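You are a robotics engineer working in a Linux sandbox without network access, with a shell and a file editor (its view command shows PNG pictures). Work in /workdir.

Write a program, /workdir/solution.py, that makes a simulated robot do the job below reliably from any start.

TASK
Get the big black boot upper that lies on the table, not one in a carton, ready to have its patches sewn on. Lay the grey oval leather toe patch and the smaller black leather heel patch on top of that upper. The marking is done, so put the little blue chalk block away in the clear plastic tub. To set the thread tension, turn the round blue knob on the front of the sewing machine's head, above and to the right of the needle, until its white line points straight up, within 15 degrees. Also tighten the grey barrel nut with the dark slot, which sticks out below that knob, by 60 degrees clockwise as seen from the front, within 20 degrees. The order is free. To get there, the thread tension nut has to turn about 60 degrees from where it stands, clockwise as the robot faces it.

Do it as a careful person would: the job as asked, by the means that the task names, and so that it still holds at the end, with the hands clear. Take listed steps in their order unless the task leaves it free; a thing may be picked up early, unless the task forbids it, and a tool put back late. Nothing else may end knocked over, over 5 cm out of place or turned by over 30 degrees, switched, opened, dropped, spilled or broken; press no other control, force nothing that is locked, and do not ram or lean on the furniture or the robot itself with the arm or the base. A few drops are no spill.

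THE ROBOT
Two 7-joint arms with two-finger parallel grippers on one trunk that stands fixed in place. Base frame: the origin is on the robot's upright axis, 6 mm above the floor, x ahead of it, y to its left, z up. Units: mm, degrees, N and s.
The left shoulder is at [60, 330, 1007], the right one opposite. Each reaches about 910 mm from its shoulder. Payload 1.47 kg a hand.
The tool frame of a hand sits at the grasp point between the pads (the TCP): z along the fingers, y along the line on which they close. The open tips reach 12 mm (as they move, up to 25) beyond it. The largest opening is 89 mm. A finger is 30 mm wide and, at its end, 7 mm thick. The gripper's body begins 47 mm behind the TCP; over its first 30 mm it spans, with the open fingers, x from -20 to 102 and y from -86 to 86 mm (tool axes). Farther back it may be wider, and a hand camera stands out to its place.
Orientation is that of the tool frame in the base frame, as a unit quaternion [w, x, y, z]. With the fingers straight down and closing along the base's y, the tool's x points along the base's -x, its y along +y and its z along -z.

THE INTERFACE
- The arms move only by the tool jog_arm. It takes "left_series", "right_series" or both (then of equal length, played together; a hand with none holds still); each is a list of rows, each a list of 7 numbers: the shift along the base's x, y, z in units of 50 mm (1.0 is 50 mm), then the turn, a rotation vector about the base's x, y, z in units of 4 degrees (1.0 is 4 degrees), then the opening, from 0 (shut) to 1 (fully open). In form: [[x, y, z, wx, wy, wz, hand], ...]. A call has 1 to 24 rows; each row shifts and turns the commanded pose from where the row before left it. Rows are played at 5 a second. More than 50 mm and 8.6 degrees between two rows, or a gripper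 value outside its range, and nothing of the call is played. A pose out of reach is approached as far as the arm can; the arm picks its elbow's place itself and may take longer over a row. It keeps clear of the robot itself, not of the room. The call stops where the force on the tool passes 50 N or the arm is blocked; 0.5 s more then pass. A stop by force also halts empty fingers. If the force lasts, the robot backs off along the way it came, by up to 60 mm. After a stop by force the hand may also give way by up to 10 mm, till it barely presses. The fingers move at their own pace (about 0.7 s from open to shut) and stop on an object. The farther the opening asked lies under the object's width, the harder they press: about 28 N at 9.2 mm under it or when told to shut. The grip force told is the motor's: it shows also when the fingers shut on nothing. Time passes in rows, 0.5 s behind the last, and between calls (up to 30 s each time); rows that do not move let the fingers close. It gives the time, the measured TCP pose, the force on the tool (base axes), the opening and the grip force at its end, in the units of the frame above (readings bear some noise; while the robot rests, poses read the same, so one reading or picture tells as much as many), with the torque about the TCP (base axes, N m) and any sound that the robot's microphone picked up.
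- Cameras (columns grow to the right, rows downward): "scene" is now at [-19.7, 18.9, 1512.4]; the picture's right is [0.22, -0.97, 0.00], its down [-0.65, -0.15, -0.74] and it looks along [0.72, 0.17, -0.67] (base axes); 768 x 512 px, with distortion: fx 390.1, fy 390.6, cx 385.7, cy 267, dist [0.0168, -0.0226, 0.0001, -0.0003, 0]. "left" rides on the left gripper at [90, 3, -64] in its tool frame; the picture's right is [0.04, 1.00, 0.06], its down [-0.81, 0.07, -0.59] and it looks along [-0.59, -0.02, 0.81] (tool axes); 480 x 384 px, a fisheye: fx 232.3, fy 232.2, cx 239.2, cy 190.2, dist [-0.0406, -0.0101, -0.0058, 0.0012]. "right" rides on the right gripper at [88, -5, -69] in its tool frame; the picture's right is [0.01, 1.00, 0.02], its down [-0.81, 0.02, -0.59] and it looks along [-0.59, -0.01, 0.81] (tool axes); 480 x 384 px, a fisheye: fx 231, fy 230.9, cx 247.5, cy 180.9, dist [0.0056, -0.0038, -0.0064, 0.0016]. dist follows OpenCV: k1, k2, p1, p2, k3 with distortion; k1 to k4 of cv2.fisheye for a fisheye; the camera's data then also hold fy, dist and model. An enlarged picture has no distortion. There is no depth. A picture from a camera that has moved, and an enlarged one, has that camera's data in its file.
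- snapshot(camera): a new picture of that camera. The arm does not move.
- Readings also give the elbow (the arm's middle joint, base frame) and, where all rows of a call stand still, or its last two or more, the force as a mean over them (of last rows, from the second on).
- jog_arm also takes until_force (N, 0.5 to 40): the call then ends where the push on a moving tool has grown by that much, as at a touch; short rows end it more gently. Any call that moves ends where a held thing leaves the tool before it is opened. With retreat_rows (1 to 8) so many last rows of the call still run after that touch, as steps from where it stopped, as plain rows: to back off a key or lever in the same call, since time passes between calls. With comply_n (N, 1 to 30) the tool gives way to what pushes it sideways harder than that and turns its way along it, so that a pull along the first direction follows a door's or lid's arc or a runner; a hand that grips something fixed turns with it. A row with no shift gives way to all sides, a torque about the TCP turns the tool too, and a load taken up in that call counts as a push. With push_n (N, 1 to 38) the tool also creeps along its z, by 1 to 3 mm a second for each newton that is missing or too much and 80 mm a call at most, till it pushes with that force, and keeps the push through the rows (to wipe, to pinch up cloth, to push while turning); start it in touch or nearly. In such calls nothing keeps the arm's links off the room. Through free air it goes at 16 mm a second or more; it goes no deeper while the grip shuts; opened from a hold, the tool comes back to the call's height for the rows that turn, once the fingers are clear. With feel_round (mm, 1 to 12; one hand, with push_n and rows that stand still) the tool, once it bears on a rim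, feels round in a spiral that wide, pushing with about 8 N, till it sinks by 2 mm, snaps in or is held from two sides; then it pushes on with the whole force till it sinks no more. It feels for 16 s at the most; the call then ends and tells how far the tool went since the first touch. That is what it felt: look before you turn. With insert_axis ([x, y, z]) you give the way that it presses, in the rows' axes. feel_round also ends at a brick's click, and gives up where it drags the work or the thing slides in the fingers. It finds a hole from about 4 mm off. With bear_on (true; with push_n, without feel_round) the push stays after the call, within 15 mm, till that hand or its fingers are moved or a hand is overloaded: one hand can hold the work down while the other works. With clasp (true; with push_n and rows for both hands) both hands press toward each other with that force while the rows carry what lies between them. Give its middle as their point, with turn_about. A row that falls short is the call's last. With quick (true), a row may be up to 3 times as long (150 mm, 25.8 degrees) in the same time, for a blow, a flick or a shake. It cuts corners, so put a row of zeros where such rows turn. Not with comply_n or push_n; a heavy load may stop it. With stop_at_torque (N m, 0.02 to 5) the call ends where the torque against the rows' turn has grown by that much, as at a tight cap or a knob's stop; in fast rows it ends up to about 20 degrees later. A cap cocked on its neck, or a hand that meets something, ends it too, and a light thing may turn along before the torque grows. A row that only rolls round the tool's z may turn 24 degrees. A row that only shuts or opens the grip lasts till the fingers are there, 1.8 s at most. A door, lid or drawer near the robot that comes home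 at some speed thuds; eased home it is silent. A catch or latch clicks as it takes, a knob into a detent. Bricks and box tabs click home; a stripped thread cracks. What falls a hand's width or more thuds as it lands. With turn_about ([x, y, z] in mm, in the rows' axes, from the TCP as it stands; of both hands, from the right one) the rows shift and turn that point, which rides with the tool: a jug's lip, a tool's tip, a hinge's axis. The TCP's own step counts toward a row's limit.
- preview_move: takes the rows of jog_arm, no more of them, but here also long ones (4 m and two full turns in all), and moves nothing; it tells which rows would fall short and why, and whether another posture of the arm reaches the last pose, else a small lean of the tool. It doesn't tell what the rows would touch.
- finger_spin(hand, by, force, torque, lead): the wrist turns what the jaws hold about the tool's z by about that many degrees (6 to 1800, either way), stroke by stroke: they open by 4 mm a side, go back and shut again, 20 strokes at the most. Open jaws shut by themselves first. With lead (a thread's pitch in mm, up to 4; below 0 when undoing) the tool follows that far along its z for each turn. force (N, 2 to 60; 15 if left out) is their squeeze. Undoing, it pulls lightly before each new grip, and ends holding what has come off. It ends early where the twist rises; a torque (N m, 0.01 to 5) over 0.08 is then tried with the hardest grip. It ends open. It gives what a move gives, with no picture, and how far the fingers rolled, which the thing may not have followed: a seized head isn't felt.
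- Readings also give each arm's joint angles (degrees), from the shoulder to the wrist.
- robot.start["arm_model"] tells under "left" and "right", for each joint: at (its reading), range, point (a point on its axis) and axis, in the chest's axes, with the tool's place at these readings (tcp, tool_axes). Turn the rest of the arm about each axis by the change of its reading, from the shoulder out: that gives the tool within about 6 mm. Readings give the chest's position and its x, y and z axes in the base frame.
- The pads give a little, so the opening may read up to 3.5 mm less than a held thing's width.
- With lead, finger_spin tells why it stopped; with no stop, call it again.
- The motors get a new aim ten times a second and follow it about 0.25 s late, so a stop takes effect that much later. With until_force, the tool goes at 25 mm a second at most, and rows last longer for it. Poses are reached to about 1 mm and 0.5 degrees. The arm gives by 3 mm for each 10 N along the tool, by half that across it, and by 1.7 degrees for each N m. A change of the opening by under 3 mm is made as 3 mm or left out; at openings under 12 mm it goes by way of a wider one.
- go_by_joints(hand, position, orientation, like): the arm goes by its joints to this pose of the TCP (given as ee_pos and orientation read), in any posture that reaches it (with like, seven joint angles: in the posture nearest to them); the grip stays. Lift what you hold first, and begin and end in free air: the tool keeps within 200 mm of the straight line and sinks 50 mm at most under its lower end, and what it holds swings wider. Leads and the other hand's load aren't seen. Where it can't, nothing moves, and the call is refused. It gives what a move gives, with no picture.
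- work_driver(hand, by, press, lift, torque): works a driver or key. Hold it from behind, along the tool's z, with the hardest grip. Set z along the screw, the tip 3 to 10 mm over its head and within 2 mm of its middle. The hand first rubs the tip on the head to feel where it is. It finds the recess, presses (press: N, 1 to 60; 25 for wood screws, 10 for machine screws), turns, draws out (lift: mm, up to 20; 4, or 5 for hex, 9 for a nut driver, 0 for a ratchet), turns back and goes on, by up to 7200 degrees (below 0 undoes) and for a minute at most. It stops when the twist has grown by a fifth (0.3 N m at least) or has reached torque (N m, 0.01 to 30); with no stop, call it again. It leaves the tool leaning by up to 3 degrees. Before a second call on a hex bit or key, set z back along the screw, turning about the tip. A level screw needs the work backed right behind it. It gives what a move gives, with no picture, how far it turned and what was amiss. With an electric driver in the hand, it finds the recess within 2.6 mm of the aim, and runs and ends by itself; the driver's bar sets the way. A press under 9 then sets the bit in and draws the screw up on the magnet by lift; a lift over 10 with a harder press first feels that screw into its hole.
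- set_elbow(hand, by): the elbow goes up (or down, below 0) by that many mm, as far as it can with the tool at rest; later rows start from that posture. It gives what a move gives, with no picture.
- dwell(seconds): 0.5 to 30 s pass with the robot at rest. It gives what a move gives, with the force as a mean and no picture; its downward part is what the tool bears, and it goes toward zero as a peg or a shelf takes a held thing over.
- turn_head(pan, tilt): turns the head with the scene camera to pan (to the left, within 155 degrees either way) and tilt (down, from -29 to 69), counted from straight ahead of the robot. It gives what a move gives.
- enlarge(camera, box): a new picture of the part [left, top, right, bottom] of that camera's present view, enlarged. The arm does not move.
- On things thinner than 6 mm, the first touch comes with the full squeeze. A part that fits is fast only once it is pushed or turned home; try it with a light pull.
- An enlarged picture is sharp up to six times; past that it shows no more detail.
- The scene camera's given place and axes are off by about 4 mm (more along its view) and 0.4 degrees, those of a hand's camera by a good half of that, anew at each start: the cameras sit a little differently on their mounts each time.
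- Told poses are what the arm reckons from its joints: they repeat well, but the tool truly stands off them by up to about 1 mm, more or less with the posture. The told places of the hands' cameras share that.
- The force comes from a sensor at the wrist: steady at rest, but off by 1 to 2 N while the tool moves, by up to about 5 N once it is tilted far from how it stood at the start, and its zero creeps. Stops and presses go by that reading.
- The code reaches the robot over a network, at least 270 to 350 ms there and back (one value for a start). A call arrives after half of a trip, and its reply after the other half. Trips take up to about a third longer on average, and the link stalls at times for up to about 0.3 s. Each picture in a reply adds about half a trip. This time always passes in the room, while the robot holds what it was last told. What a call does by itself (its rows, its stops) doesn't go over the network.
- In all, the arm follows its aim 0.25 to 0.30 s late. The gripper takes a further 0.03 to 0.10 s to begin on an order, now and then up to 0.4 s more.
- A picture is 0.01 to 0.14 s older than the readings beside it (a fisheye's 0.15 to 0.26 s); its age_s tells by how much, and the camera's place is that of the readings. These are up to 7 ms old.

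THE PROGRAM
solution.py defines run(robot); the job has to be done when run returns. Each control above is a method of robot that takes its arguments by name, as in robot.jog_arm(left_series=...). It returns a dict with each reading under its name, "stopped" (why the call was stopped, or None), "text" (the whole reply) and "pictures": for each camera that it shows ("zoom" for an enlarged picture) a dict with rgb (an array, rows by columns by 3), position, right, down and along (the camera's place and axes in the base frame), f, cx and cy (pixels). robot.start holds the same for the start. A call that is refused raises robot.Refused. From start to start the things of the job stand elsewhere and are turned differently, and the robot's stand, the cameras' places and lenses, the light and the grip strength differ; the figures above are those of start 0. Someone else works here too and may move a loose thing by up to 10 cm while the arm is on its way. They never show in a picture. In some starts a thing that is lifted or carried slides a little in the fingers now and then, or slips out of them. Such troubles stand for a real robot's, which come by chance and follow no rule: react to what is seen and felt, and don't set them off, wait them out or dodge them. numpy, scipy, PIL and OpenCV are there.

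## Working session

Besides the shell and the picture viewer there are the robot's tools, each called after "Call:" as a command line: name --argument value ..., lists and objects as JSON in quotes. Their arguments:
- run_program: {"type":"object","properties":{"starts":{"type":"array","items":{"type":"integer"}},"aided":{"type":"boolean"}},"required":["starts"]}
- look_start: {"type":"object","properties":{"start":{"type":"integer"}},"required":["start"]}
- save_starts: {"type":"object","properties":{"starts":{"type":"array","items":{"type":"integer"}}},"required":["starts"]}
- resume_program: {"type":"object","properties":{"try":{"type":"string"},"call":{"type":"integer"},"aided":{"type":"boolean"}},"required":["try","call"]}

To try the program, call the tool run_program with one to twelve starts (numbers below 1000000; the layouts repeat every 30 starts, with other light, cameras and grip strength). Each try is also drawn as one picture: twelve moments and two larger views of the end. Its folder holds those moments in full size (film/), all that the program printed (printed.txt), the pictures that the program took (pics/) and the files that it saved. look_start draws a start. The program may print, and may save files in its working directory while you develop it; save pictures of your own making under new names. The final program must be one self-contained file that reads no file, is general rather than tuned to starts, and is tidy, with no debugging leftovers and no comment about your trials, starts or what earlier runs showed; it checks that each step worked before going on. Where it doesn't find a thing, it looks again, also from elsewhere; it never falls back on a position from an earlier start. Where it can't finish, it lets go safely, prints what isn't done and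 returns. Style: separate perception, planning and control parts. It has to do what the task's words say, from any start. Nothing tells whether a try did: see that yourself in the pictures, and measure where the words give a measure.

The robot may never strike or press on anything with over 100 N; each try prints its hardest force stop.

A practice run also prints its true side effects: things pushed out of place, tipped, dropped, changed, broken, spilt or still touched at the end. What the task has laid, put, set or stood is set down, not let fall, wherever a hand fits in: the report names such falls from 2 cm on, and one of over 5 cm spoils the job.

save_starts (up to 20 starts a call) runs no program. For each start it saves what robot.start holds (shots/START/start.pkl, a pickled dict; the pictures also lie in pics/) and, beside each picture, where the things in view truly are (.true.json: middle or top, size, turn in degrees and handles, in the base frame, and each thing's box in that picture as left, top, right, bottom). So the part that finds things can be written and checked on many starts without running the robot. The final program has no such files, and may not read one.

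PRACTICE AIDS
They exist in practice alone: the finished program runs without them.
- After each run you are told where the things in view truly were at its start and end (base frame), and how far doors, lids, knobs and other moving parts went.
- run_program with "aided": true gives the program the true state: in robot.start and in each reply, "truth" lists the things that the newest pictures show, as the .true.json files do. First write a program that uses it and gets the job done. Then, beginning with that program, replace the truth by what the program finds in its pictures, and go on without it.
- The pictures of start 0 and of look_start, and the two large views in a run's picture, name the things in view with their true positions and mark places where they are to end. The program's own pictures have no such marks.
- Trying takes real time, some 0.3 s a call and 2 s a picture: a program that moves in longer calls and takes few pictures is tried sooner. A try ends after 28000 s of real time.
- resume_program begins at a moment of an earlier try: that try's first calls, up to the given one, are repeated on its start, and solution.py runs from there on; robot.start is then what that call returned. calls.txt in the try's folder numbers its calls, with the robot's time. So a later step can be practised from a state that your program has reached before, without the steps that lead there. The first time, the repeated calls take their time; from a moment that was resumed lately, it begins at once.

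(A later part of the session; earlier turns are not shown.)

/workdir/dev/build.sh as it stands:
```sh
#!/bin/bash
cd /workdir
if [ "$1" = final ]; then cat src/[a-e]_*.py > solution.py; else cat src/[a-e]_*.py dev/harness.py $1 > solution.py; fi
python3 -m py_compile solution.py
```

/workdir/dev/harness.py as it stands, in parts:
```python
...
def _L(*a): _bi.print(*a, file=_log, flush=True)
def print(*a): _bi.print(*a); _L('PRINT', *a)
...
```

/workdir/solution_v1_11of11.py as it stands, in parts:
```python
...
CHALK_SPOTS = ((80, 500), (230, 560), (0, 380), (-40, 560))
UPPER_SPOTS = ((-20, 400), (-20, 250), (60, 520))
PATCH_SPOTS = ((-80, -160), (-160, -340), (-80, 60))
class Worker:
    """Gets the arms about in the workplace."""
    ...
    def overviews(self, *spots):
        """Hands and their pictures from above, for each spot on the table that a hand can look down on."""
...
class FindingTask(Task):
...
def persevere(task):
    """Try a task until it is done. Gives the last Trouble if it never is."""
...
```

```bash
cd /workdir && tail -n 22 src/b_perception.py; cat src/c_planning.py
```

```text
        points, normals = tub_outline(picture.eye, centres, scale)
        (red_in, blue_in), (red_out, blue_out) = ([view.sample(tones[..., channel], points + side * normals)
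                                                   for channel in (0, 2)] for side in (-gap, gap))
        dimming = (red_out - red_in) * (red_in > -1.0)
        veiling = (blue_in - blue_out) * (blue_in < -0.35)
        on_white = view.sample(tones[..., 2], points + (gap + 4) * normals) > -0.4
        weights = view.sample(shown, points)
        edge = (np.tanh(np.where(on_white, dimming, veiling) / 0.05) * weights).sum(-1)
        floor = view.sample(dark, centres[..., None, :] + 0.7 * TUB_FOOT_RADIUS * normals).mean(-1)
        return edge / np.maximum(weights.sum(-1), 30) - np.maximum(floor - 0.3, 0)

    grid = np.stack(np.meshgrid(*(np.arange(a, b, 3.0) for a, b in zip(low, high))), -1).reshape(-1, 2)
    numbers = np.append(grid[score(view.blurred(tone, 2), grid, 1.0, 5).argmax()], 100.0)
    for gap in (3.0, 1.5):
        tones = view.blurred(tone, gap * 0.7)
        numbers = optimize.minimize(
            lambda n: -score(tones, n[:2], n[2] / 100, gap / 2), numbers, method="Nelder-Mead",
            options={"initial_simplex": numbers + gap * np.vstack([np.zeros(3), np.eye(3)]), "xatol": 0.05}).x
    tub = Tub(numbers[:2], numbers[2] / 100)
    return tub if score(view.blurred(tone, 1.2), tub.centre, tub.scale, 3) > 0.8 and 0.88 < tub.scale < 1.12 else None


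# =============================================================================
# Planning
# =============================================================================

JOINT_MARGINS = np.array([(8, 8, 8, 35, 8, 6, 6),       # the elbow is to be neither straight
                          (5, 5, 5, 17, 5, 5, 5)])      # nor folded up
JOINT_WEIGHT = np.array([1, 1, 0.8, 0.8, 0.5, 0.5, 0.2])
FOLDED_ARM = (-25, 0, 72, 0, 133, -90)              # all joints but the shoulder's swing
RESTING_ARM = (30, 0, 65, 0, 110, -60)
TRAVEL_GAP = 35.0
LONGEST_STROKE = 80.0
PINCH_OPENING = 58.0
PINCH_GAP = 6.0             # between the machine and a hand that fetches a patch
FOLD_OPENING = 13.0         # holds a folded patch by its own spring, without creasing it
HOVER_HEIGHT = 135.0        # of the TCP over the table, for looking and for passing over things
CARRY_HEIGHT = 70.0         # of the TCP over the bare table
RELEASE_GAP = 7.0           # how much wider the fingers open inside the tub
# On the grained band beside the upper's buckles: along and across the upper from its middle.
PATCH_SEATS = ((-32.0, 13.0), (-66.0, 2.0), (-130.0, -8.0), (-146.0, -10.0))


class Arm:
    """The kinematics of one arm in the base frame. Postures come as rows of seven angles."""

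    def __init__(self, readings, hand):
        model = readings["arm_model"][hand]
        chest = Pose(np.array(readings["chest position"]), np.array(readings["chest axes"]).T)
        self.known_posture = np.array(model["at"])
        self.low, self.high = np.array(model["range"]).T + JOINT_MARGINS * [[1], [-1]]
        self.points = chest.place(model["point"])
        self.axes = unit(np.array(model["axis"]) @ chest.R.T)
        self.tool = chest @ Pose(np.array(model["tcp"]), np.array(model["tool_axes"]).T)
        self.shoulder = self.points[0]

    def forward(self, postures):
        """The tool's places and axes, and each joint's place and axis."""
        changes = np.radians(np.atleast_2d(postures) - self.known_posture)
        rotation, shift, points, axes = np.tile(np.eye(3), (len(changes), 1, 1)), 0, [], []
        for change, point, axis in zip(changes.T, self.points, self.axes):
            points.append(rotation @ point + shift)
            axes.append(rotation @ axis)
            rotation = rotation @ Rotation.from_rotvec(np.outer(change, axis)).as_matrix()
            shift = points[-1] - rotation @ point
        return rotation @ self.tool.p + shift, rotation @ self.tool.R, np.stack(points, 1), np.stack(axes, 1)

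    def pose_at(self, posture):
        places, rotations, _, _ = self.forward(posture)
        return Pose(places[0], rotations[0])

    def swing_for(self, heading):
        """The shoulder's angle that points the arm this way."""
        return wrapped(heading * np.sign(self.axes[0, 2]))

    def margins(self, postures):
        return np.minimum(postures - self.low, self.high - postures)

    def settle(self, pose, postures, rounds, free=(1,) * 7):
        """Lead each posture to the pose by the least motion; also tells which arrive."""
        for _ in range(rounds):
            places, rotations, points, axes = self.forward(postures)
            twist = Rotation.from_matrix(pose.R @ rotations.transpose(0, 2, 1)).as_rotvec()
            error = np.hstack([(pose.p - places) / 300, twist])
            arrived = np.abs(error).max(1) < 2e-3
            if arrived.all():
                break
            effect = np.concatenate([np.cross(axes, places[:, None] - points) / 300, axes], 2)
            effect *= np.array(free)[:, None]
            damped = effect.transpose(0, 2, 1) @ effect + 1e-3 * np.eye(6)
            change = np.degrees(effect @ np.linalg.solve(damped, error[..., None]))[..., 0]
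            postures = postures + change / np.maximum(np.abs(change).max(1, keepdims=True) / 25, 1)
        return postures, arrived

    def postures_for(self, pose):
        """Postures that reach the pose, with the elbow and the wrist on various sides."""
        swing = self.swing_for(bearing(pose.advanced(-250).p - self.shoulder))
        seeds = np.array([(swing - elbow, 10, elbow, 110, *wrist, 0) for elbow in (0, -25, 25, -50, 50)
                          for wrist in ((0, 60), (0, -40), (100, 60), (-100, 60))], float)
        postures, arrived = self.settle(pose, seeds, 40, free=(1, 1, 0, 1, 1, 1, 1))
        return wrapped(postures[arrived])


@dataclass(frozen=True)
class Plan:
    """A hand, the posture in which it begins, and the poses that it then can pass in turn."""
    hand: str
    posture: np.ndarray
    poses: list
    opening: float


def pointing_down(heading, lean=0.0):
    """Tool axes with the camera toward the heading and the finger tips leaning toward it."""
    return turn(Z, heading) @ turn(Y, -lean) @ np.diag([1.0, -1.0, -1.0])


def tips_at(point, axes, opening):
    """The pose of the tool that has the middle between its finger tips at a point."""
    return Pose(np.asarray(point, float), axes).advanced(-tip_reach(opening))


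def poses_along(poses, step=40.0, degrees=12.0):
    yield poses[0]
    for start, end in zip(poses, poses[1:]):
        shift, twist = start.step_to(end)
        count = int(max(np.linalg.norm(shift) / step, np.linalg.norm(twist) / degrees)) + 1
        for share in np.arange(1, count + 1) / count:
            yield Pose(start.p + share * shift, Rotation.from_rotvec(share * twist, degrees=True).as_matrix() @ start.R)


def hover_over(pose, height=HOVER_HEIGHT):
    """The pose drawn back along the fingers to a height."""
    return pose.advanced((height - pose.p[2]) / pose.R[2, 2])


def drawn_back(pose):
    """The pose drawn back along the fingers till they are clear of the work."""
    if pose.R[2, 2] < -0.3:
        return hover_over(pose, max(HOVER_HEIGHT, pose.p[2]))
    at_control = box_distance(pose.p, CONTROL_BOXES) < 45
    return pose.advanced(-35 if at_control else 0)


def connect(start, goal, random_posture, is_free):
    """A chain of postures from start to goal, found by growing a random tree from each of them."""
    trees = ([[start]], [[goal]])

    def nearest(tree, posture):
        return tree[np.linalg.norm([chain[-1] - posture for chain in tree] * JOINT_WEIGHT, axis=1).argmin()]

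    for side in (0, 1) * 1000:
        aim = random_posture()
        chain = nearest(trees[side], aim)
        step = aim - chain[-1]
        posture = chain[-1] + step / max(np.linalg.norm(step * JOINT_WEIGHT) / 30, 1)
        if is_free(chain[-1], posture):
            trees[side].append([*chain, posture])
            other = nearest(trees[1 - side], posture)
            if is_free(posture, other[-1]):
                return [*chain, posture, *other[::-1]][::-1 if side else 1]
    raise Trouble("there is no free way for the arm")


def shortened(way, is_free):
    """The chain of postures without those that can be skipped."""
    if len(way) <= 2:
        return way
    farthest = next((index for index in range(len(way) - 1, 1, -1) if is_free(way[0], way[index])), 1)
    return [way[0], *shortened(way[farthest:], is_free)]


def nearest_patch(sheets, place):
    """The sheet nearest to a place; scraps come after whole patches."""
    return min(sheets, key=lambda sheet: (sheet.area < 0.7 * PATCH_AREA[0], np.linalg.norm(sheet.centre - place)))


def seats_in_order(upper, taken):
    """The seats on the upper; those that are clear of the taken places come first."""
    seats = [upper.centre + turn(Z, upper.heading)[:2, :2] @ seat for seat in PATCH_SEATS]
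    return sorted(seats, key=lambda seat: -min([78, *(np.linalg.norm(seat - place) for place in taken)]))


def stepped_back(pose):
    """The pose from which the hand's camera sees what the fingers hide at the given one."""
    return pose.shifted(at_height(-80 * unit(pose.R[:2, 0]), 30))


class Planner:
    """Chooses grips, postures and ways that the arms can reach and that keep clear of the room."""

    def __init__(self, readings):
        self.arms = {hand: Arm(readings, hand) for hand in HANDS}
        self.bench = self.upper = self.tub = None
        self.random = np.random.default_rng(0)
        self.last_plan, self.failed_plans = None, []

    def note_failure(self):
        """Makes postures like that of the last plan dearer, so that a step is tried in other ways, too."""
        if self.last_plan:
            self.failed_plans.append(self.last_plan)

    def shoulder(self, hand):
        return self.bench.inverse().place(self.arms[hand].shoulder)

    def resting_posture(self, hand, work_heading):
        """Beside the robot, out of the head camera's sight of the work."""
        heading = np.clip(work_heading + (105 if hand == "left" else -90), -165, 165)
        return np.array([self.arms[hand].swing_for(heading), *RESTING_ARM])

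    def way_aside(self, hand, present, work_heading):
        """Postures that lead to rest while the room is still unknown: high up and close to the shoulder."""
        arm, rest = self.arms[hand], self.resting_posture(hand, work_heading)
        swing = arm.swing_for(bearing(arm.pose_at(present).p - arm.shoulder))
        return [np.array([swing, *FOLDED_ARM]), np.array([rest[0], *FOLDED_ARM]), rest]

    # --- clearance

    def hand_clearance(self, poses, opening):
        """The least gap between the hand and the machine or the tub, on a way through the poses."""
        spheres = hand_spheres(opening)
        points = np.array([pose.place(spheres[:, :3]) for pose in poses_along(poses, 15, 8)])
        gaps = box_distance(points, MACHINE_BOXES)
        if self.tub:
            gaps = np.minimum(gaps, self.tub.wall_distance(points))
        return (gaps - spheres[:, 3]).min()

    def link_clearance(self, hand, postures):
        """For each posture, the least gap between the arm's links and the room or the robot's body."""
        joints = self.arms[hand].forward(postures)[2]
        points = np.linspace(joints[:, 3], joints[:, 4], 6, axis=1)
        room = box_distance(self.bench.inverse().place(points), np.vstack([MACHINE_BOXES, TABLE_BOXES + 60 * Z]))
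        return np.minimum(room, box_distance(points, BODY_BOXES)).min(1) - 70

    def travel_clearance(self, hand, postures):
        """For each posture, the least gap to anything, the loose things on the table included."""
        places, rotations, _, _ = self.arms[hand].forward(postures)
        spheres = np.array([(0, -40, -10, 40), (0, 40, -10, 40), (0, -50, -65, 42), (0, 50, -65, 42),
                            (0, 0, -130, 58), (0, 0, -210, 58), (85, 0, -82, 32)], float)
        points = places[:, None] + spheres[:, :3] @ rotations.transpose(0, 2, 1)
        boxes = np.vstack([MACHINE_BOXES, CONTROL_BOXES, TABLE_BOXES + 90 * Z])
        gaps = np.minimum(box_distance(self.bench.inverse().place(points), boxes), box_distance(points, BODY_BOXES))
        gaps = np.minimum(gaps, np.linalg.norm((points - self.arms[hand].shoulder)[..., :2], axis=-1) - 90)
        return np.minimum((gaps - spheres[:, 3]).min(1), self.link_clearance(hand, postures))

    # --- postures and routes

    def best_posture(self, hand, poses, present):
        """The cost and the posture from which the arm passes all poses most easily, or None."""
        arm = self.arms[hand]
        way = [self.bench @ pose for pose in poses_along(poses)]
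        nearby, arrived = arm.settle(way[0], present[None], 12)
        arrived &= np.abs(nearby - present).max() < 45
        first = postures = np.vstack([nearby[arrived], arm.postures_for(way[0])])
        strain = np.zeros(len(first))
        for pose in way:
            if not len(postures):
                return None
            moved, arrived = arm.settle(pose, postures, 8)
            margins = arm.margins(moved)
            good = arrived & (margins.min(1) > 0) & (np.abs(moved - postures).max(1) < 40)
            good &= self.link_clearance(hand, moved) > 10
            wrist_bent_back = 10 / (np.maximum(moved[:, 5], 0) + 10)
            strain = np.maximum(strain, (10 / (np.abs(margins) + 10)).sum(1) + wrist_bent_back)
            first, postures, strain = first[good], moved[good], strain[good]
        if not len(first):
            return None
        costs = strain + np.abs(first[:, 2]) / 250 + np.minimum(np.abs(first - present).max(1), 60) / 200
        for plan in self.failed_plans:
            costs += 0.4 * (plan.hand == hand) * (np.abs(first - plan.posture).max(1) < 15)
        return costs.min(), first[costs.argmin()]

    def choose(self, options, postures):
        """The cheapest Plan among options (penalty, hand, poses, opening, least gap of the hand)."""
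        best_cost, best = np.inf, None
        for penalty, hand, poses, opening, gap in sorted(options, key=lambda option: option[0]):
            if penalty + 0.7 > best_cost:
                break
            found = self.hand_clearance(poses, opening) >= gap and self.best_posture(hand, poses, postures[hand])
            if found and penalty + found[0] < best_cost:
                best_cost, best = penalty + found[0], Plan(hand, found[1], poses, opening)
        if best is None:
            raise Trouble("no arm can reach it safely")
        self.last_plan = best
        return best

    def route(self, hand, start, goal):
        """Postures, the goal last, between which the joints may simply move together."""
        arm, ends = self.arms[hand], np.array([start, goal])
        gaps_at_ends = self.travel_clearance(hand, ends) - 3

        def is_free(a, b):
            steps = np.linspace(a, b, int(np.abs(b - a).max() / 3) + 2)
            needed = (gaps_at_ends + np.abs(steps[:, None] - ends).max(2) / 2).min(1)
            return (self.travel_clearance(hand, steps) >= np.minimum(needed, TRAVEL_GAP)).all()

        low = np.maximum(ends.min(0) - (40, 50, 20, 30, 30, 10, 20), arm.low)
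        high = np.minimum(ends.max(0) + (40, 15, 20, 50, 30, 30, 20), arm.high)
        if is_free(start, goal):
            return [goal]
        return shortened(connect(start, goal, lambda: self.random.uniform(low, high), is_free), is_free)[1:]

    def legs(self, hand, start, goal):
        """Cut a joint motion into legs along which the tool runs nearly straight and the wrist turns little."""
        places = self.arms[hand].forward(np.linspace(start, goal, 9))[0]
        bulge = np.linalg.norm(places - np.linspace(places[0], places[-1], 9), axis=1).max()
        sag = places[[0, -1], 2].min() - places[:, 2].min()
        if bulge < 130 and sag < 30 and np.abs(goal - start)[4:6].max() < 40:
            return [goal]
        return self.legs(hand, start, (start + goal) / 2) + self.legs(hand, (start + goal) / 2, goal)

    # --- the knob and the nut

    def plan_turning(self, face, opening, postures):
        """Its first pose has the finger tips on the dial's axis, off its face, in the middle of a stroke.

        The fingers may lean along their pads, which still lie flat on the dial then.
        """
        options, half = [], LONGEST_STROKE / 2
        for hand, roll, lean, stand_off in itertools.product(HANDS, range(-135, 181, 45), (0, 15, 28), (55, 35)):
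            axes = turn(X, roll) @ pointing_down(0, 90 + lean)
            away, there = (tips_at(face + depth * X, axes, opening) for depth in (-stand_off, 15))
            poses = [away, away.swung(face, X, -half), there.swung(face, X, -half),
                     there.swung(face, X, half), away.swung(face, X, half)]
            options.append((abs(roll) / 300 + lean / 50 + (55 - stand_off) / 50, hand, poses, opening, -np.inf))
        return self.choose(options, postures)

    # --- the patches

    def ways_to_pinch(self, patch):
        """Penalties and poses with the finger tips on a patch. Close to the machine, the hand gives way to it."""
        for askew, side in itertools.product((0, -12, 12, -24, 24, -45, 45, 90), (0, 180)):
            heading = wrapped(patch.heading + 90 + askew + side)
            for back, lean in ((0, 0), (10, 0), (10, 20)):
                axes = pointing_down(heading, lean if abs(heading) < 90 else -lean)
                pinch = tips_at(at_height(patch.centre - (back, 0)), axes, PINCH_OPENING)
                if self.hand_clearance([hover_over(pinch), pinch], PINCH_OPENING) >= PINCH_GAP:
                    yield abs(askew) / 60 + back / 30 + lean / 25, pinch
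                    break

    def ways_onto_seat(self, seat):
        """Penalties and poses with the finger tips on a seat, closing across the upper."""
        for askew, side, lean in itertools.product((0, -20, 20, -40, 40), (0, 180), (10, 20, 30, 40)):
            axes = pointing_down(self.upper.heading + askew + side, -lean if side else lean)
            yield abs(askew) / 100 + lean / 40, tips_at(at_height(seat, SEAT_HEIGHT), axes, FOLD_OPENING)

    def plan_patch(self, patch, seats, postures):
        """The first of the seats to which a hand can bring the patch, and the plan for that."""
        for seat in seats:
            with suppress(Trouble):
                return seat, self.plan_transfer(patch, seat, postures)
        raise Trouble("no arm can bring it to the upper safely")

    def plan_transfer(self, patch, seat, postures):
        """Its poses: over the patch, on it, lifted, on the way, beside the seat, over it, and down on it."""
        options = []
        for pinch_penalty, pinch in self.ways_to_pinch(patch):
            hover, lifted = hover_over(pinch), hover_over(pinch, CARRY_HEIGHT)
            for hand, (penalty, down) in itertools.product(HANDS, self.ways_onto_seat(seat)):
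                over = Pose(at_height(down.p[:2], HOVER_HEIGHT), down.R)
                beside = over.shifted((-25, -30, 0))
                on_the_way = np.array([min(pinch.p[0], beside.p[0]), beside.p[1] - 80, HOVER_HEIGHT - 15])
                penalty += pinch_penalty + np.linalg.norm(pinch.step_to(down)[1]) / 150
                crowded = np.linalg.norm((on_the_way - self.shoulder(hand))[:2]) < 450
                poses = [hover, pinch, lifted, Pose(on_the_way, pinch.R if crowded else down.R), beside, over, down]
                options.append((penalty, hand, poses, PINCH_OPENING, PINCH_GAP))
        return self.choose(options, postures)

    # --- the chalk

    def plan_overview(self, spot, postures):
        """Its pose lets a hand's camera look down on the table round a spot."""
        place = at_height(spot - (160, 0), 330)
        return self.choose([(abs(heading) / 100, hand, [Pose(place, pointing_down(heading, 38))], FULL_OPENING, 40)
                            for hand in HANDS for heading in (0, -30, 30)], postures)

    def way_into_tub(self, axes, held, width):
        """Poses from over the rim down to the floor, or to as deep as the hand fits."""
        corners = np.c_[held.corner_centres(), np.full(8, CHALK_EDGE_RADIUS)]
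        spheres = np.vstack([hand_spheres(width + RELEASE_GAP), corners])
        points, radii = spheres[:, :3] @ axes.T, spheres[:, 3]
        on_floor = at_height(self.tub.centre - (axes @ held.pose.p)[:2], -(points[:, 2] - radii).min())
        sideways = np.outer(np.arange(-20, 21, 2), np.cross(Z, axes[:, 1]))
        way = []
        for height in np.arange(self.tub.height - 5, -2, -2):
            places = on_floor + height * Z + sideways
            gaps = (self.tub.wall_distance(places[:, None] + points) - radii).min(1)
            if way and gaps.max() < 2:
                break
            way.append(Pose(places[gaps.argmax()], axes))
        return [way[0].shifted(22 * Z), way[0], way[len(way) // 2], way[-1]]

    def ways_into_tub(self, hand, held, width):
        """The two steepest ways into the tub that the arm's reach allows."""
        outward = bearing(self.tub.centre - self.shoulder(hand)[:2])
        ways = (self.way_into_tub(pointing_down(outward, lean), held, width) for lean in range(0, 61, 5))
        return itertools.islice((way for way in ways if all(self.within_reach(hand, pose) for pose in way)), 2)

    def within_reach(self, hand, pose):
        arm = self.arms[hand]
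        return (arm.margins(arm.postures_for(self.bench @ pose))[:, 3] > 5).any()

    def chalk_grips(self, chalk):
        """Penalties, poses and widths of grips that leave half of the chalk standing out of the fingers."""
        heading = bearing(chalk.pose.R[:, 0])
        for quarter, askew, lean in itertools.product(range(4), (0, -15, 15), range(-30, 51, 10)):
            width = chalk.size[1 - quarter % 2]
            height = max(chalk.pose.p[2], 4 + FINGER_WIDTH / 2 * abs(np.sin(np.radians(lean))))
            tips = Pose(at_height(chalk.pose.p[:2], height), pointing_down(heading + 90 * quarter + askew, lean))
            yield abs(lean) / 40 + abs(askew) / 20 + width / 30, tips.advanced(-tip_reach(width)), width

    def plan_chalk_grip(self, chalk, postures):
        """Its poses: over the chalk, and round it. Only a hand that reaches the tub takes it."""
        hand = min(HANDS, key=lambda hand: np.linalg.norm(self.tub.centre - self.shoulder(hand)[:2]))
        return self.choose([(penalty, hand, [hover_over(grip), grip], width + 24, 7)
                            for penalty, grip, width in self.chalk_grips(chalk)], postures)

    def plan_chalk_release(self, hand, pose, held, width, posture):
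        """Poses from the hand's present one to over the tub, and the way into it."""
        arm = self.arms[hand]
        for way in self.ways_into_tub(hand, held, width):
            shift, twist = pose.step_to(way[0])
            halfway = Pose(pose.p + shift / 2, Rotation.from_rotvec(twist / 2, degrees=True).as_matrix() @ pose.R)
            for carry in ([way[0]], [halfway.rolled(180), way[0]]):
                postures, passes = posture[None], True
                for step in poses_along([pose, *carry, *way[1:]]):
                    postures, arrived = arm.settle(self.bench @ step, postures, 8)
                    passes &= arrived[0] and arm.margins(postures).min() > -4
                if passes:
                    return carry, way
        raise Trouble("the tub is out of reach")
```

```bash
cd /workdir && cat src/d_control.py src/e_job.py
```

```text
# =============================================================================
# Control
# =============================================================================

BASE = Pose(np.zeros(3), np.eye(3))
MOST_ROWS = 24


class Rig:
    """The robot, with poses given in a chosen frame."""

    def __init__(self, robot):
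        self.robot, self.readings, self.frame = robot, dict(robot.start), BASE
        self.openings = {hand: self.width(hand) for hand in HANDS}

    def call(self, tool, **arguments):
        try:
            reply = getattr(self.robot, tool)(**arguments)
        except self.robot.Refused as refusal:
            raise Refusal(f"{tool} was refused: {refusal}") from refusal
        self.readings.update(reply)
        return reply

    # --- readings

    def pose(self, hand):
        axes = Rotation.from_quat(np.roll(self.readings[f"{hand}_orientation"], -1)).as_matrix()
        return self.frame.inverse() @ Pose(np.array(self.readings[f"{hand}_ee_pos"]), axes)

    def postures(self):
        return {hand: np.array(self.readings[f"{hand}_joint angles"]) for hand in HANDS}

    def width(self, hand):
        return self.readings[f"{hand}_grip_width"]

    # --- pictures

    def picture(self, camera, data):
        if camera not in HANDS:
            return Picture(data, self.frame)
        spheres = hand_spheres(self.width(camera))
        return Picture(data, self.frame, np.c_[self.pose(camera).place(spheres[:, :3]), spheres[:, 3]])

    def look(self, camera):
        return self.picture(camera, self.call("snapshot", camera=camera)["pictures"][camera])

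    def enlarge(self, camera, box):
        return self.picture(camera, self.call("enlarge", camera=camera, box=box)["pictures"]["zoom"])

    def look_closely(self, camera, middle, half_size):
        return self.enlarge(camera, self.look(camera).box_round(middle + CUBE_CORNERS * half_size))

    # --- motions

    def row(self, hand, shift=np.zeros(3), twist=np.zeros(3)):
        shift, twist = self.frame.R @ shift, self.frame.R @ twist
        return [*(shift / 50).tolist(), *(twist / 4).tolist(), min(self.openings[hand] / FULL_OPENING, 1.0)]

    def rows_through(self, hand, poses, step, degrees, opening=None):
        """Rows along the poses; if an opening is given, the fingers go to it on the way."""
        way, rows = list(poses_along([self.pose(hand), *poses], step, degrees)), []
        openings = np.linspace(self.openings[hand], self.openings[hand] if opening is None else opening, len(way))
        for start, end, between in zip(way, way[1:], openings[1:]):
            self.openings[hand] = float(between)
            rows.append(self.row(hand, *start.step_to(end)))
        return rows + [self.row(hand)]

    def play(self, hand, rows, **options):
        """Play the rows; tells why they were stopped, if they were."""
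        for first in range(0, len(rows), MOST_ROWS):
            stopped = self.call("jog_arm", **{f"{hand}_series": rows[first:first + MOST_ROWS]}, **options)["stopped"]
            if stopped:
                return stopped
        return None

    def is_at(self, hand, pose, within):
        """Whether the hand is within so many mm and degrees of a pose."""
        return np.linalg.norm(self.pose(hand).step_to(pose), axis=1).max() < within

    def check_arrival(self, hand, pose, stopped):
        if stopped and "left the tool" in stopped:
            raise Slipped("it slipped out of the fingers")
        if stopped or not self.is_at(hand, pose, 5):
            raise Trouble(stopped or f"the {hand} hand fell short of its aim")

    def move(self, hand, *poses, step=30.0, degrees=7.0, opening=None):
        """Go straight from pose to pose."""
        stopped = self.play(hand, self.rows_through(hand, poses, step, degrees, opening))
        if not stopped and not self.is_at(hand, poses[-1], 2) and self.is_at(hand, poses[-1], 25):
            stopped = self.play(hand, self.rows_through(hand, poses[-1:], step, degrees))
        self.check_arrival(hand, poses[-1], stopped)

    def creep(self, hand, *poses, force=4.0, step=4.0):
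        """Go slowly and stop at a touch; tells whether there was one."""
        return bool(self.play(hand, self.rows_through(hand, poses, step, 3.0), until_force=force))

    def twist(self, hand, pivot, axis, degrees, torque):
        """Turn the hand about an axis, but not against more than a torque (N m)."""
        angles = np.linspace(0, degrees, int(abs(degrees) / 5) + 2)[1:]
        arc = [self.pose(hand).swung(pivot, axis, angle) for angle in angles]
        self.play(hand, self.rows_through(hand, arc, 30, 6), stop_at_torque=torque)

    def swing(self, hand, pose, posture):
        """Go by the joints to a pose that is given in the base frame."""
        orientation = np.roll(Rotation.from_matrix(pose.R).as_quat(), 1)
        reply = self.call("go_by_joints", hand=hand, position=pose.p.tolist(), orientation=orientation.tolist(),
                          like=posture.tolist())
        self.check_arrival(hand, self.frame.inverse() @ pose, reply["stopped"])

    def set_fingers(self, hand, opening, step=FULL_OPENING, rows_before=0, **options):
        start, rows = self.width(hand), [self.row(hand)] * rows_before
        for between in np.linspace(start, opening, int(abs(opening - start) / step) + 2)[1:]:
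            self.openings[hand] = float(between)
            rows.append(self.row(hand))
        self.play(hand, rows + [self.row(hand)] * 2, **options)


# =============================================================================
# The job
# =============================================================================

NUT_TURN = 60.0
CONTROL_OPENING = 2 * KNOB_RADIUS + 12
PATCH_COUNT = 2
ATTEMPTS = 8
# Parts of the table to look down on, one after the other.
CHALK_SPOTS = ((80, 500), (230, 560), (0, 380), (-40, 560))
UPPER_SPOTS = ((-20, 400), (-20, 250), (60, 520))
PATCH_SPOTS = ((-80, -160), (-160, -340), (-80, 60))


class Worker:
    """Gets the arms about in the workplace."""

    def __init__(self, robot):
        self.rig, self.planner = Rig(robot), Planner(robot.start)
        self.work_heading = robot.start["head pan, tilt"][0]

    def set_bench(self, bench):
        self.rig.frame = self.planner.bench = bench

    def swing_to(self, hand, posture, splits=2):
        """A leg that the robot refuses is tried in two halves."""
        try:
            self.rig.swing(hand, self.planner.arms[hand].pose_at(posture), posture)
        except Refusal:
            if not splits:
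                raise
            for aim in ((self.rig.postures()[hand] + posture) / 2, posture):
                self.swing_to(hand, aim, splits - 1)

    def swing_through(self, hand, postures):
        for posture in postures:
            for leg in self.planner.legs(hand, self.rig.postures()[hand], posture):
                self.swing_to(hand, leg)

    def go_to_posture(self, hand, goal, near_enough):
        present = self.rig.postures()[hand]
        if np.abs(goal - present).max() > near_enough:
            self.swing_through(hand, self.planner.route(hand, present, goal))

    def rest(self, *hands):
        for hand in hands:
            self.go_to_posture(hand, self.planner.resting_posture(hand, self.work_heading), 20)

    def begin(self, plan):
        """Bring the plan's hand to its first pose, with the other hand out of the way."""
        self.rest(*(hand for hand in HANDS if hand != plan.hand))
        self.go_to_posture(plan.hand, plan.posture, 10)
        self.rig.move(plan.hand, plan.poses[0], opening=plan.opening)

    def back_off(self):
        for hand in HANDS:
            clear = drawn_back(self.rig.pose(hand))
            if not self.rig.is_at(hand, clear, 5):
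                self.rig.move(hand, clear, step=15)

    @contextmanager
    def carrying(self, hand, taken_at, opening):
        """If the way fails with the load still in the hand, set it down again where it was taken."""
        try:
            yield
        except Slipped:
            raise
        except Trouble:
            self.rig.move(hand, drawn_back(self.rig.pose(hand)), hover_over(taken_at))
            self.rig.creep(hand, taken_at)
            self.rig.set_fingers(hand, opening)
            raise

    def overviews(self, *spots):
        """Hands and their pictures from above, for each spot on the table that a hand can look down on."""
        for spot in spots:
            try:
                plan = self.planner.plan_overview(np.array(spot, float), self.rig.postures())
            except Trouble:
                continue
            self.begin(plan)
            yield plan.hand, self.rig.look(plan.hand)


class Task:
    """A part of the job. attempt() returns once it has seen that part done; it may be called again after a Trouble."""

    def __init__(self, worker):
        self.worker, self.rig, self.planner = worker, worker.rig, worker.planner


class FindingTask(Task):
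    name = "finding the sewing machine"

    def clear_the_view(self):
        for hand, posture in self.rig.postures().items():
            self.worker.swing_through(hand, self.planner.way_aside(hand, posture, self.worker.work_heading))

    def attempt(self):
        """The head looks round if need be."""
        self.clear_the_view()
        for aside, tilt in ((0, 42), (-25, 35), (25, 35), (-70, 40), (70, 40)):
            self.rig.call("turn_head", pan=float(np.clip(self.worker.work_heading + aside, -150, 150)), tilt=tilt)
            picture = self.rig.look("scene")
            bench = find_bench(picture)
            if bench:
                marks = bench.place([point for _, point in LANDMARKS.values()])
                box = picture.box_round((marks[:, None] + 35 * CUBE_CORNERS).reshape(-1, 3))
                self.worker.set_bench(find_bench(self.rig.enlarge("scene", box)) or bench)
                return
        raise Trouble("the sewing machine is not to be seen")


class TurningTask(Task):
    """Turn a dial on the machine's front.

    Subclasses give read() and still_to_turn(), how deep the fingers go over the dial, the tolerance of its angle
    and how far off (mm) it may appear in one look.
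    """

    def sight(self, hand, away, face):
        """Look at the dial from different rolls of the hand until two looks agree."""
        looks = []
        for roll in LONGEST_STROKE * np.array([0.5, -0.5, 0.0, 0.25, -0.25]):
            self.rig.move(hand, away.swung(face, X, roll))
            dial, axes = self.read(self.rig.look_closely(hand, face, (5, 40, 40)), face), self.rig.pose(hand).R
            if dial:
                for earlier_dial, earlier_axes in looks:
                    agreed = reconcile([earlier_dial, dial], [earlier_axes, axes], self.sighting_error)
                    if agreed:
                        return agreed
                looks.append((dial, axes))
        raise Trouble("its mark is not to be seen")

    def measure(self, face):
        """Stand before the dial, look at it and feel its face. Gives the hand, its pose there and the dial."""
        plan = self.planner.plan_turning(face, CONTROL_OPENING + 4, self.rig.postures())
        self.worker.begin(plan)
        hand, away = plan.hand, plan.poses[0]
        dial = self.sight(hand, away, face)
        axes = self.rig.pose(hand).R
        leading_corner = np.round(np.clip(4 * axes[0, 0], -1, 1)) * FINGER_WIDTH / 2 * axes[:, 0]
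        probe = tips_at(dial.face - leading_corner, axes, 0)
        self.rig.move(hand, probe.shifted(-30 * X), opening=0)
        if not self.rig.creep(hand, probe.shifted(25 * X), step=3.0):
            raise Trouble("it is not to be felt")
        touch = self.rig.pose(hand)
        self.rig.move(hand, touch.shifted(-20 * X))
        return hand, away.shifted(dial.face - face), replace(dial, face=dial.face + (touch.p - probe.p) * X)

    def stroke(self, hand, away, face, degrees):
        """Take the dial between the finger tips, turn it and let go."""
        degrees = float(np.clip(degrees, -LONGEST_STROKE, LONGEST_STROKE))
        grip = tips_at(face + self.depth * X, turn(X, -degrees / 2) @ away.R, 2 * KNOB_RADIUS)
        self.rig.move(hand, grip.shifted(-(self.depth + 18) * X), opening=CONTROL_OPENING)
        if self.rig.creep(hand, grip):
            raise Trouble("the fingers met something beside it")
        try:
            self.rig.set_fingers(hand, 0)
            if not 15 < self.rig.width(hand) < CONTROL_OPENING - 5:
                raise Trouble("the fingers missed it")
            self.rig.twist(hand, face, X, degrees, torque=1.2)
        finally:
            self.rig.set_fingers(hand, CONTROL_OPENING)
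        self.rig.move(hand, away.swung(face, X, degrees / 2), step=20)

    def adjust(self, hand, away, face, angle):
        for _ in range(3):
            if abs(self.still_to_turn(angle)) > self.tolerance:
                self.stroke(hand, away, face, self.still_to_turn(angle))
                angle = self.sight(hand, away, face).angle
        if abs(self.still_to_turn(angle)) > self.tolerance:
            raise Trouble(f"it is still {self.still_to_turn(angle):.0f} degrees off")


class KnobTask(TurningTask):
    name = "turning the blue knob's line straight up"
    depth, tolerance, sighting_error = 11.0, 7.0, 25.0
    read = staticmethod(read_knob)

    @staticmethod
    def still_to_turn(line):
        return wrapped(-line)

    def attempt(self):
        """The knob's measured place also refines the bench frame."""
        hand, away, knob = self.measure(KNOB_FACE)
        self.worker.set_bench(self.rig.frame @ Pose(knob.face - KNOB_FACE, np.eye(3)))
        self.adjust(hand, away.shifted(KNOB_FACE - knob.face), KNOB_FACE, knob.angle)


class NutTask(TurningTask):
    name = "tightening the tension nut"
    depth, tolerance, sighting_error = 12.0, 10.0, 12.0
    read = staticmethod(read_nut)
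    slot_at_first = None

    def still_to_turn(self, slot):
        return wrapped(self.slot_at_first + NUT_TURN - slot, 180)

    def attempt(self):
        hand, away, nut = self.measure(NUT_FACE)
        if self.slot_at_first is None:
            self.slot_at_first = nut.angle
        self.adjust(hand, away, nut.face, nut.angle)


class ChalkTask(Task):
    name = "putting the chalk into the tub"

    def sight_chalk(self, hand, near):
        return find_chalk(self.rig.look_closely(hand, at_height(near, 15), (45, 45, 15)), near)

    def sight_tub(self, hand, picture):
        tub = find_tub(picture)
        return tub and find_tub(self.rig.look_closely(hand, at_height(tub.centre, 40), (70, 70, 40)), tub.centre)

    def survey(self):
        """Look down on the table's left part until both the chalk and the tub have been seen."""
        chalk = tub = None
        for hand, picture in self.worker.overviews(*CHALK_SPOTS):
            rough = find_chalk(picture)
            chalk = (rough and self.sight_chalk(hand, rough.pose.p[:2])) or chalk
            tub = self.sight_tub(hand, picture) or tub
            if chalk and tub:
                self.planner.tub = tub
                return chalk
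        raise Trouble(f"the {'tub' if chalk else 'chalk'} is not to be seen")

    def take(self, chalk):
        """Gives the hand that has shut on the chalk, and the chalk in that hand's frame."""
        plan = self.planner.plan_chalk_grip(chalk, self.rig.postures())
        self.worker.begin(replace(plan, opening=FULL_OPENING))
        hand, grip = plan.hand, plan.poses[1]
        tub = find_tub(self.rig.look(hand))
        if tub and np.linalg.norm(tub.centre - self.planner.tub.centre) > 15:
            raise Trouble("the tub is no longer where it was")
        self.rig.set_fingers(hand, plan.opening)
        touched = self.rig.creep(hand, grip.advanced(-45), step=5.0)
        seen = self.sight_chalk(hand, chalk.pose.p[:2])
        if not seen or np.linalg.norm(seen.pose.p - chalk.pose.p) > 10:
            raise Trouble("the chalk is no longer where it was")
        grip = grip.shifted(at_height((seen.pose.p - chalk.pose.p)[:2]))
        if touched or self.rig.creep(hand, grip.advanced(-35), grip, step=5.0):
            raise Trouble("the fingers met something beside the chalk")
        self.rig.set_fingers(hand, 0)
        if self.rig.width(hand) < 10:
            self.rig.set_fingers(hand, plan.opening)
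            raise Trouble("the fingers missed the chalk")
        return hand, Chalk(self.rig.pose(hand).inverse() @ seen.pose, seen.size)

    def check_tub(self, hand, over_it):
        """The tub as it stands now; if the fingers hide too much of it, as seen from a step back."""
        tub = find_tub(self.rig.look(hand), self.planner.tub.centre)
        if tub is None:
            self.rig.move(hand, stepped_back(over_it))
            tub = self.sight_tub(hand, self.rig.look(hand))
        if tub is None:
            raise Trouble("the tub is no longer to be seen")
        return tub

    def carry_to_tub(self, hand, held):
        """Gives the way into the tub, at whose start the hand then is."""
        self.rig.move(hand, hover_over(self.rig.pose(hand)), step=20)
        for _ in range(4):
            carry, way = self.planner.plan_chalk_release(hand, self.rig.pose(hand), held, self.rig.width(hand),
                                                         self.rig.postures()[hand])
            self.rig.move(hand, *carry)
            expected, self.planner.tub = self.planner.tub, self.check_tub(hand, way[0])
            shift = at_height(self.planner.tub.centre - expected.centre)
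            if np.linalg.norm(shift) < 8:
                self.rig.move(hand, way[0].shifted(shift))
                return [pose.shifted(shift) for pose in way]
        raise Trouble("the tub does not stay in its place")

    def attempt(self):
        chalk = self.survey()
        if not self.planner.tub.holds(chalk):
            hand, held = self.take(chalk)
            opening = self.rig.width(hand) + RELEASE_GAP
            with self.worker.carrying(hand, self.rig.pose(hand), opening):
                way = self.carry_to_tub(hand, held)
            self.rig.creep(hand, *way[1:], force=3.0, step=5.0)
            self.rig.set_fingers(hand, opening)
            self.rig.move(hand, *(pose for pose in way[::-1] if pose.p[2] > self.rig.pose(hand).p[2] - 3), step=10)
            chalk = self.survey()
        if not self.planner.tub.holds(chalk):
            raise Trouble("the chalk lies beside the tub")


class PatchTask(Task):
    name = "laying both patches on the upper"

    def __init__(self, worker):
        super().__init__(worker)
        self.close_up = None        # the last picture of the upper
        self.seats_used = []
        self.seen_on_upper = []

    def inspect_upper(self):
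        """Finds the upper, notes a patch that has come to lie on it, and gives the picture."""
        for hand, picture in self.worker.overviews(*UPPER_SPOTS):
            upper = find_upper(picture)
            if upper:
                middle = at_height(upper.centre - (40, 20), SEAT_HEIGHT / 2)
                earlier, self.close_up = self.close_up, self.rig.look_closely(hand, middle, (130, 130, SEAT_HEIGHT / 2))
                if earlier:
                    self.seen_on_upper += [sheet.centre for sheet in find_covered(earlier, self.close_up, upper)[:1]]
                self.planner.upper = upper
                return picture
        raise Trouble("the boot upper is not to be seen")

    def loose_in(self, picture):
        return find_loose_leather(picture, self.planner.upper, self.planner.tub)

    def survey(self):
        """Patches that lie beside the upper; there are none once both have been seen on it."""
        loose = self.loose_in(self.inspect_upper())
        for _, picture in self.worker.overviews(*PATCH_SPOTS):
            loose += self.loose_in(picture)
            if loose or len(self.seen_on_upper) >= PATCH_COUNT:
                return loose
        raise Trouble("a patch is to be seen neither on the upper nor beside it")

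    def sight_patch(self, hand, near):
        loose = self.loose_in(self.rig.look(hand))
        if not loose:
            raise Trouble("the patch is no longer where it was")
        return nearest_patch(loose, near)

    def stand_over(self, patch):
        """Gives the seat, the plan, the patch as it lies when the hand is over it, and the pose for the pinch."""
        seats = seats_in_order(self.planner.upper, self.seats_used + self.seen_on_upper)
        for _ in range(3):
            seat, plan = self.planner.plan_patch(patch, seats, self.rig.postures())
            self.worker.begin(plan)
            expected, patch = patch, self.sight_patch(plan.hand, patch.centre)
            if np.linalg.norm(patch.centre - expected.centre) < 12:
                return seat, plan, patch, plan.poses[1].shifted(at_height(patch.centre - expected.centre))
        raise Trouble("the patch does not stay in its place")

    def fold_up(self, hand, patch, pinch):
        """Press the open finger tips on the patch and draw them together."""
        self.rig.move(hand, pinch.shifted(18 * Z))
        if not self.rig.creep(hand, pinch.shifted(-12 * Z), force=3.0, step=2.5):
            raise Trouble("the table is not to be felt")
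        if share_in_place(self.rig.look(hand), patch) < 0.75:
            raise Trouble("the patch is no longer where it was")
        self.rig.set_fingers(hand, FOLD_OPENING, step=5.0, rows_before=5, push_n=10)

    def unfold(self, hand, down):
        """Let the patch spread as it comes down on the upper, which is soft and is not to be pressed."""
        self.rig.move(hand, down.shifted(28 * Z), step=15)
        self.rig.play(hand, self.rig.rows_through(hand, [down.shifted(8 * Z)], 3, 5, opening=40))
        self.rig.set_fingers(hand, FULL_OPENING, step=5.0)
        self.rig.move(hand, hover_over(down), step=15)

    def lay(self, patch):
        seat, plan, patch, pinch = self.stand_over(patch)
        hand, (*_, lifted, on_the_way, beside, over, down) = plan.hand, plan.poses
        self.fold_up(hand, patch, pinch)
        with self.worker.carrying(hand, pinch, PINCH_OPENING):
            self.rig.move(hand, lifted, step=15)
            if share_in_place(self.rig.look(hand), patch) > 0.6:
                raise Slipped("the patch stayed on the table")
            self.rig.move(hand, on_the_way, beside)
            first = self.rig.look(hand)
            self.rig.move(hand, over)
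            height = find_height([first, self.rig.look(hand)], seat)
            if height is None or height < LOWEST_SEAT:
                raise Trouble("the upper is not under the hand")
        self.unfold(hand, down.shifted((height - SEAT_HEIGHT) * Z))
        self.seats_used.append(seat)

    def attempt(self):
        loose = self.survey()
        for _ in range(PATCH_COUNT):
            if loose:
                self.lay(nearest_patch(loose, self.planner.upper.centre))
                loose = self.survey()
        if loose:
            raise Trouble("a patch lies beside the upper")


def persevere(task):
    """Try a task until it is done. Gives the last Trouble if it never is."""
    for _ in range(ATTEMPTS):
        try:
            try:
                return task.attempt()
            finally:
                task.worker.back_off()
        except Trouble as trouble:
            print(f"Trouble in {task.name}: {trouble}.")
            task.planner.note_failure()
            last = trouble
    return last


def run(robot):
    worker = Worker(robot)
    trouble = persevere(FindingTask(worker))
    if trouble:
        print(f"Nothing of the job is done: {trouble}.")
        return
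    for task in (KnobTask(worker), NutTask(worker), ChalkTask(worker), PatchTask(worker)):
        trouble = persevere(task)
        if trouble:
            print(f"Not done: {task.name} ({trouble}).")
    try:
        worker.rest(*HANDS)
    except Trouble as trouble:
        print(f"The arms could not go back to rest: {trouble}.")
```

```bash
cd /workdir && ls runs | tail -12; D=$(ls -d runs/035_*22*); echo $D; cat $D/printed.txt; sed -n 80,135p $D/calls.txt | cut -c1-330
```

```text
033_start73
034_start154
034_start160
034_start165
034_start167
034_start168
034_start169
035_start20
035_start21
035_start22
035_start23
035_start24
runs/035_start22
Trouble in putting the chalk into the tub: it slipped out of the fingers.
Trouble in putting the chalk into the tub: the right hand fell short of its aim.
Trouble in putting the chalk into the tub: the tub is no longer to be seen.
Trouble in putting the chalk into the tub: stopped (right hand): the arm was blocked; the commanded pose is now the measured one.
Trouble in putting the chalk into the tub: the fingers met something beside the chalk.
Trouble in putting the chalk into the tub: the tub is no longer to be seen.
80 146.6 s jog_arm
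81 148.3 s jog_arm
82 151.5 s go_by_joints
83 152.7 s jog_arm
84 153.1 s snapshot
85 153.8 s snapshot
86 154.4 s enlarge
87 156.2 s snapshot
88 156.8 s enlarge
89 160.6 s go_by_joints
90 162.7 s go_by_joints
91 164.9 s go_by_joints
92 167.7 s go_by_joints
93 168.9 s jog_arm
94 169.3 s snapshot
95 170.1 s snapshot
96 170.6 s enlarge
97 172.5 s snapshot
98 173.0 s enlarge
99 176.4 s go_by_joints
100 178.5 s go_by_joints
101 179.8 s jog_arm
102 180.1 s snapshot
103 183.3 s jog_arm
104 186.8 s jog_arm
105 187.2 s snapshot
106 187.7 s enlarge
107 191.1 s jog_arm
108 193.0 s jog_arm
109 195.4 s jog_arm
110 198.0 s jog_arm
111 198.3 s snapshot
112 201.7 s jog_arm
113 202.0 s snapshot
114 205.8 s jog_arm
115 211.5 s jog_arm
116 213.1 s jog_arm
117 214.8 s jog_arm
118 217.2 s jog_arm
119 219.5 s go_by_joints
120 221.6 s go_by_joints
121 222.9 s jog_arm
122 223.2 s snapshot
123 224.1 s snapshot
124 224.6 s enlarge
125 226.4 s snapshot
126 226.9 s enlarge
127 230.4 s go_by_joints
128 232.7 s go_by_joints
129 235.8 s go_by_joints
130 238.0 s go_by_joints
131 239.3 s jog_arm
132 239.6 s snapshot
133 240.4 s snapshot
134 240.9 s enlarge
135 242.7 s snapshot
```

```bash
cd /workdir && cat dev/harness.py; ls dev; cat dev/t2.py
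```

```text
# ---------------------------------------------------------------- dev harness
import functools, time as _time, traceback as _tb, builtins as _bi
np.set_printoptions(precision=1, suppress=True, linewidth=200)
_log = open('log.txt', 'w'); _S = {'truth': {}, 'n': 0}
def _L(*a): _bi.print(*a, file=_log, flush=True)
def print(*a): _bi.print(*a); _L('PRINT', *a)
def _fmt(v):
    if isinstance(v, Pose): return 'Pose(%s z%s x%s)' % (v.p, np.array2string(v.R[:, 2], precision=2), np.array2string(v.R[:, 0], precision=2))
    if isinstance(v, Sheet): return 'Sheet(%s h%.0f a%.0f)' % (v.centre, v.heading, v.area)
    if isinstance(v, Chalk): return 'Chalk(%s h%.0f %s)' % (v.pose.p, bearing(v.pose.R[:, 0]), v.size)
    if isinstance(v, Tub): return 'Tub(%s %.3f)' % (v.centre, v.scale)
    if isinstance(v, Plan): return 'Plan(%s q%s %s .. %s)' % (v.hand, np.round(v.posture), _fmt(v.poses[0]), _fmt(v.poses[-1]))
    if isinstance(v, (list, tuple)): return '[' + ', '.join(_fmt(x) for x in v) + ']'
    if isinstance(v, Dial): return 'Dial(%s %.0f)' % (v.face, v.angle)
    if isinstance(v, Picture): return 'pic'
    if isinstance(v, float): return '%.2f' % v
    return str(v)
def _wrap(f):
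    @functools.wraps(f)
    def g(*a, **k):
        t = _time.process_time()
        try: r = f(*a, **k)
        except Trouble as e: _L('  !', f.__name__, 'TROUBLE', e); raise
        _L('  >', f.__name__, _fmt(r), '(%.1fs)' % (_time.process_time() - t), globals().get('DEBUG') or ''); globals().get('DEBUG', {}).clear(); return r
    return g
for _n in list(globals()):
    if _n.startswith(('find_', 'read_', 'share_', 'reconcile')): globals()[_n] = _wrap(globals()[_n])
for _n in dir(Planner):
    if _n.startswith('plan_') or _n == 'route': setattr(Planner, _n, _wrap(getattr(Planner, _n)))
for _c in [c for c in list(globals().values()) if isinstance(c, type) and (c.__name__.endswith('Task'))]:
    for _n, _f in list(vars(_c).items()):
        if callable(_f) and not _n.startswith('_') and _n not in ('still_to_turn',) and not isinstance(_f, staticmethod): setattr(_c, _n, _wrap(_f))
_call = Rig.call
def _traced(self, tool, **a):
    _S['n'] += 1
    rep = _call(self, tool, **a)
    h = a.get('hand') or ('left' if 'left_series' in a else 'right' if 'right_series' in a else None)
    opts = {k: v for k, v in a.items() if not k.endswith('series') and k not in ('position', 'orientation', 'like', 'hand')}
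    if h:
        ex = [l for l in rep['text'].split('\n') if not l.startswith(('left_', 'right_', 'chest', 'head', 'clock', 'truth')) and 'joints allow' not in l]
        _L('%d t=%.0f' % (_S['n'], rep['clock']), tool[:3], h[0], self.pose(h).p, 'F', rep[h + '_ft_force'], 'w', rep[h + '_grip_width'], 'q', np.round(rep[h + '_joint angles']).astype(int), opts or '', ' | '.join(ex)[:200])
    else: _L('%d' % _S['n'], tool, opts)
    for t in rep.get('truth') or []:
        n = t['name']
        if any(w in n for w in ('patch', 'chalk', 'tub', 'knob', 'tension nut', 'at the machine')):
            key = (tuple(t['centre']), t.get('now'), t.get('lies_open'), t.get('tilt'))
            if _S['truth'].get(n) != key and self.frame is not BASE:
                _S['truth'][n] = key
                _L('     TRUE', n, self.frame.inverse().place(t['centre']), {k: t[k] for k in ('now', 'lies_open', 'yaw', 'tilt') if k in t}, np.round(self.frame.inverse().place(t['own_corners'])).astype(int).tolist() if 'patch' in n else '')
    return rep
Rig.call = _traced
_run = run
def run(robot):
    try: _run(robot)
    except Exception:
        _L(_tb.format_exc()); _bi.print('EXC', _tb.format_exc()[-300:])
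build.sh
e1.py
e2.py
e3.py
e4.py
e5.py
e6.py
ed.py
g1.py
harness.py
io_.py
k1.py
lg.sh
lib.py
mk.sh
mont.py
t1.py
t10.py
t11.py
t12.py
t13.py
t14.py
t16.py
t17.py
t19.py
t2.py
t20.py
t21.py
t3.py
t4.py
t5.py
t6.py
t7.py
t8.py
t9.py
v1.py
v2.py
x1.py
x2.py
x3.py
x_go.py
x_go2.py
import sys,json,pickle,time,glob; sys.path.insert(0,'dev')
exec(''.join(open(f).read() for f in sorted(glob.glob('src/[a-e]_*.py'))))
np.set_printoptions(precision=0,suppress=True,linewidth=200)
def true_frame(T):
    u=np.array(T['boot upper at the machine']['own_corners']); v=u[2]-u[1]
    yaw=np.degrees(np.arctan2(v[1],v[0])-np.arctan2(139,486)+0.01)
    return Pose(np.array(T['blue pre-tension knob']['pivot'])-368*Z,turn(Z,yaw))
def shot(s):
    T={}
    for c in ['scene','left','right']:
        for t in json.load(open(f'shots/{s}/pics/000_{c}.true.json'))['things']: T[t['name']]=t
    return pickle.load(open(f'shots/{s}/start.pkl','rb')),T,true_frame(T)
def desc(p): return '(h%.0f l%.0f)'%(bearing(p.R[:,0]),np.degrees(np.arccos(min(1,-p.R[2,2]))))
if __name__=='__main__':
  D=pickle.load(open('runs/009_start0/data.pkl','rb')); upper=find_upper(Picture(D['scene'],true_frame(D['truth'])))
  for s in map(int,sys.argv[1:]):
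    d,T,F=shot(s); I=F.inverse(); P=Planner(d); P.bench=F; P.upper=upper
    rest={h:P.resting_posture(h,d['head pan, tilt'][0]) for h in HANDS}
    def show(n,f):
        t=time.time()
        try:
            p=f(); r=P.route(p.hand,rest[p.hand],p.posture); print(s,n,p.hand,p.posture,desc(p.poses[0]),desc(p.poses[-1]),len(r),'%.1fs'%(time.time()-t)); return p
        except Trouble as e: print(s,n,'TROUBLE',e,'%.1fs'%(time.time()-t))
    show('knob',lambda:P.plan_turning(KNOB_FACE,48,rest)); show('nut',lambda:P.plan_turning(NUT_FACE,48,rest))
    seats=[upper.centre + turn(Z, upper.heading)[:2, :2] @ seat for seat in PATCH_SEATS]
    for n,y,seat in (('heel',-78,seats[0]),('toe',-230,seats[1])): show(n,lambda:P.plan_transfer(Sheet(None,np.array([-104.,y]),90,5000),seat,rest))
    show('over',lambda:P.plan_overview(np.array([80.,500]),rest))
    t=T['clear tub']; P.tub=Tub(I.place(t['centre'])[:2],t['size'][2]/77); t=T['blue chalk holder']; c=Chalk(I@Pose(np.array(t['centre']),turn(Z,t['yaw'])),np.array(t['size']))
    p=show('chalk',lambda:P.plan_chalk_grip(c,rest))
    if p:
        t=time.time(); held=Chalk(p.poses[1].inverse()@c.pose,c.size)
        try:
            carry,way=P.plan_chalk_release(p.hand,p.poses[0],held,p.opening-24,p.posture); print(s,'tub',len(carry),desc(way[-1]),'w',p.opening-24,'fall %.0f'%(way[-1].place(held.corner_centres())[:,2].min()-3),'%.1fs'%(time.time()-t))
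        except Trouble as e: print(s,'TROUBLE',e)
```

```bash
cd /workdir && cat > dev/x_spots.py <<'EOF'

def run(robot):
    w = Worker(robot)
    persevere(FindingTask(w))
    for spots in (CHALK_SPOTS, UPPER_SPOTS, PATCH_SPOTS):
        for spot in spots:
            _L('SPOT', spot)
            try:
                for hand, pic in w.overviews(spot): pass
            except Trouble as e:
                print('spot', spot, e)
EOF
dev/build.sh dev/x_spots.py
```

```text
(no output)
```

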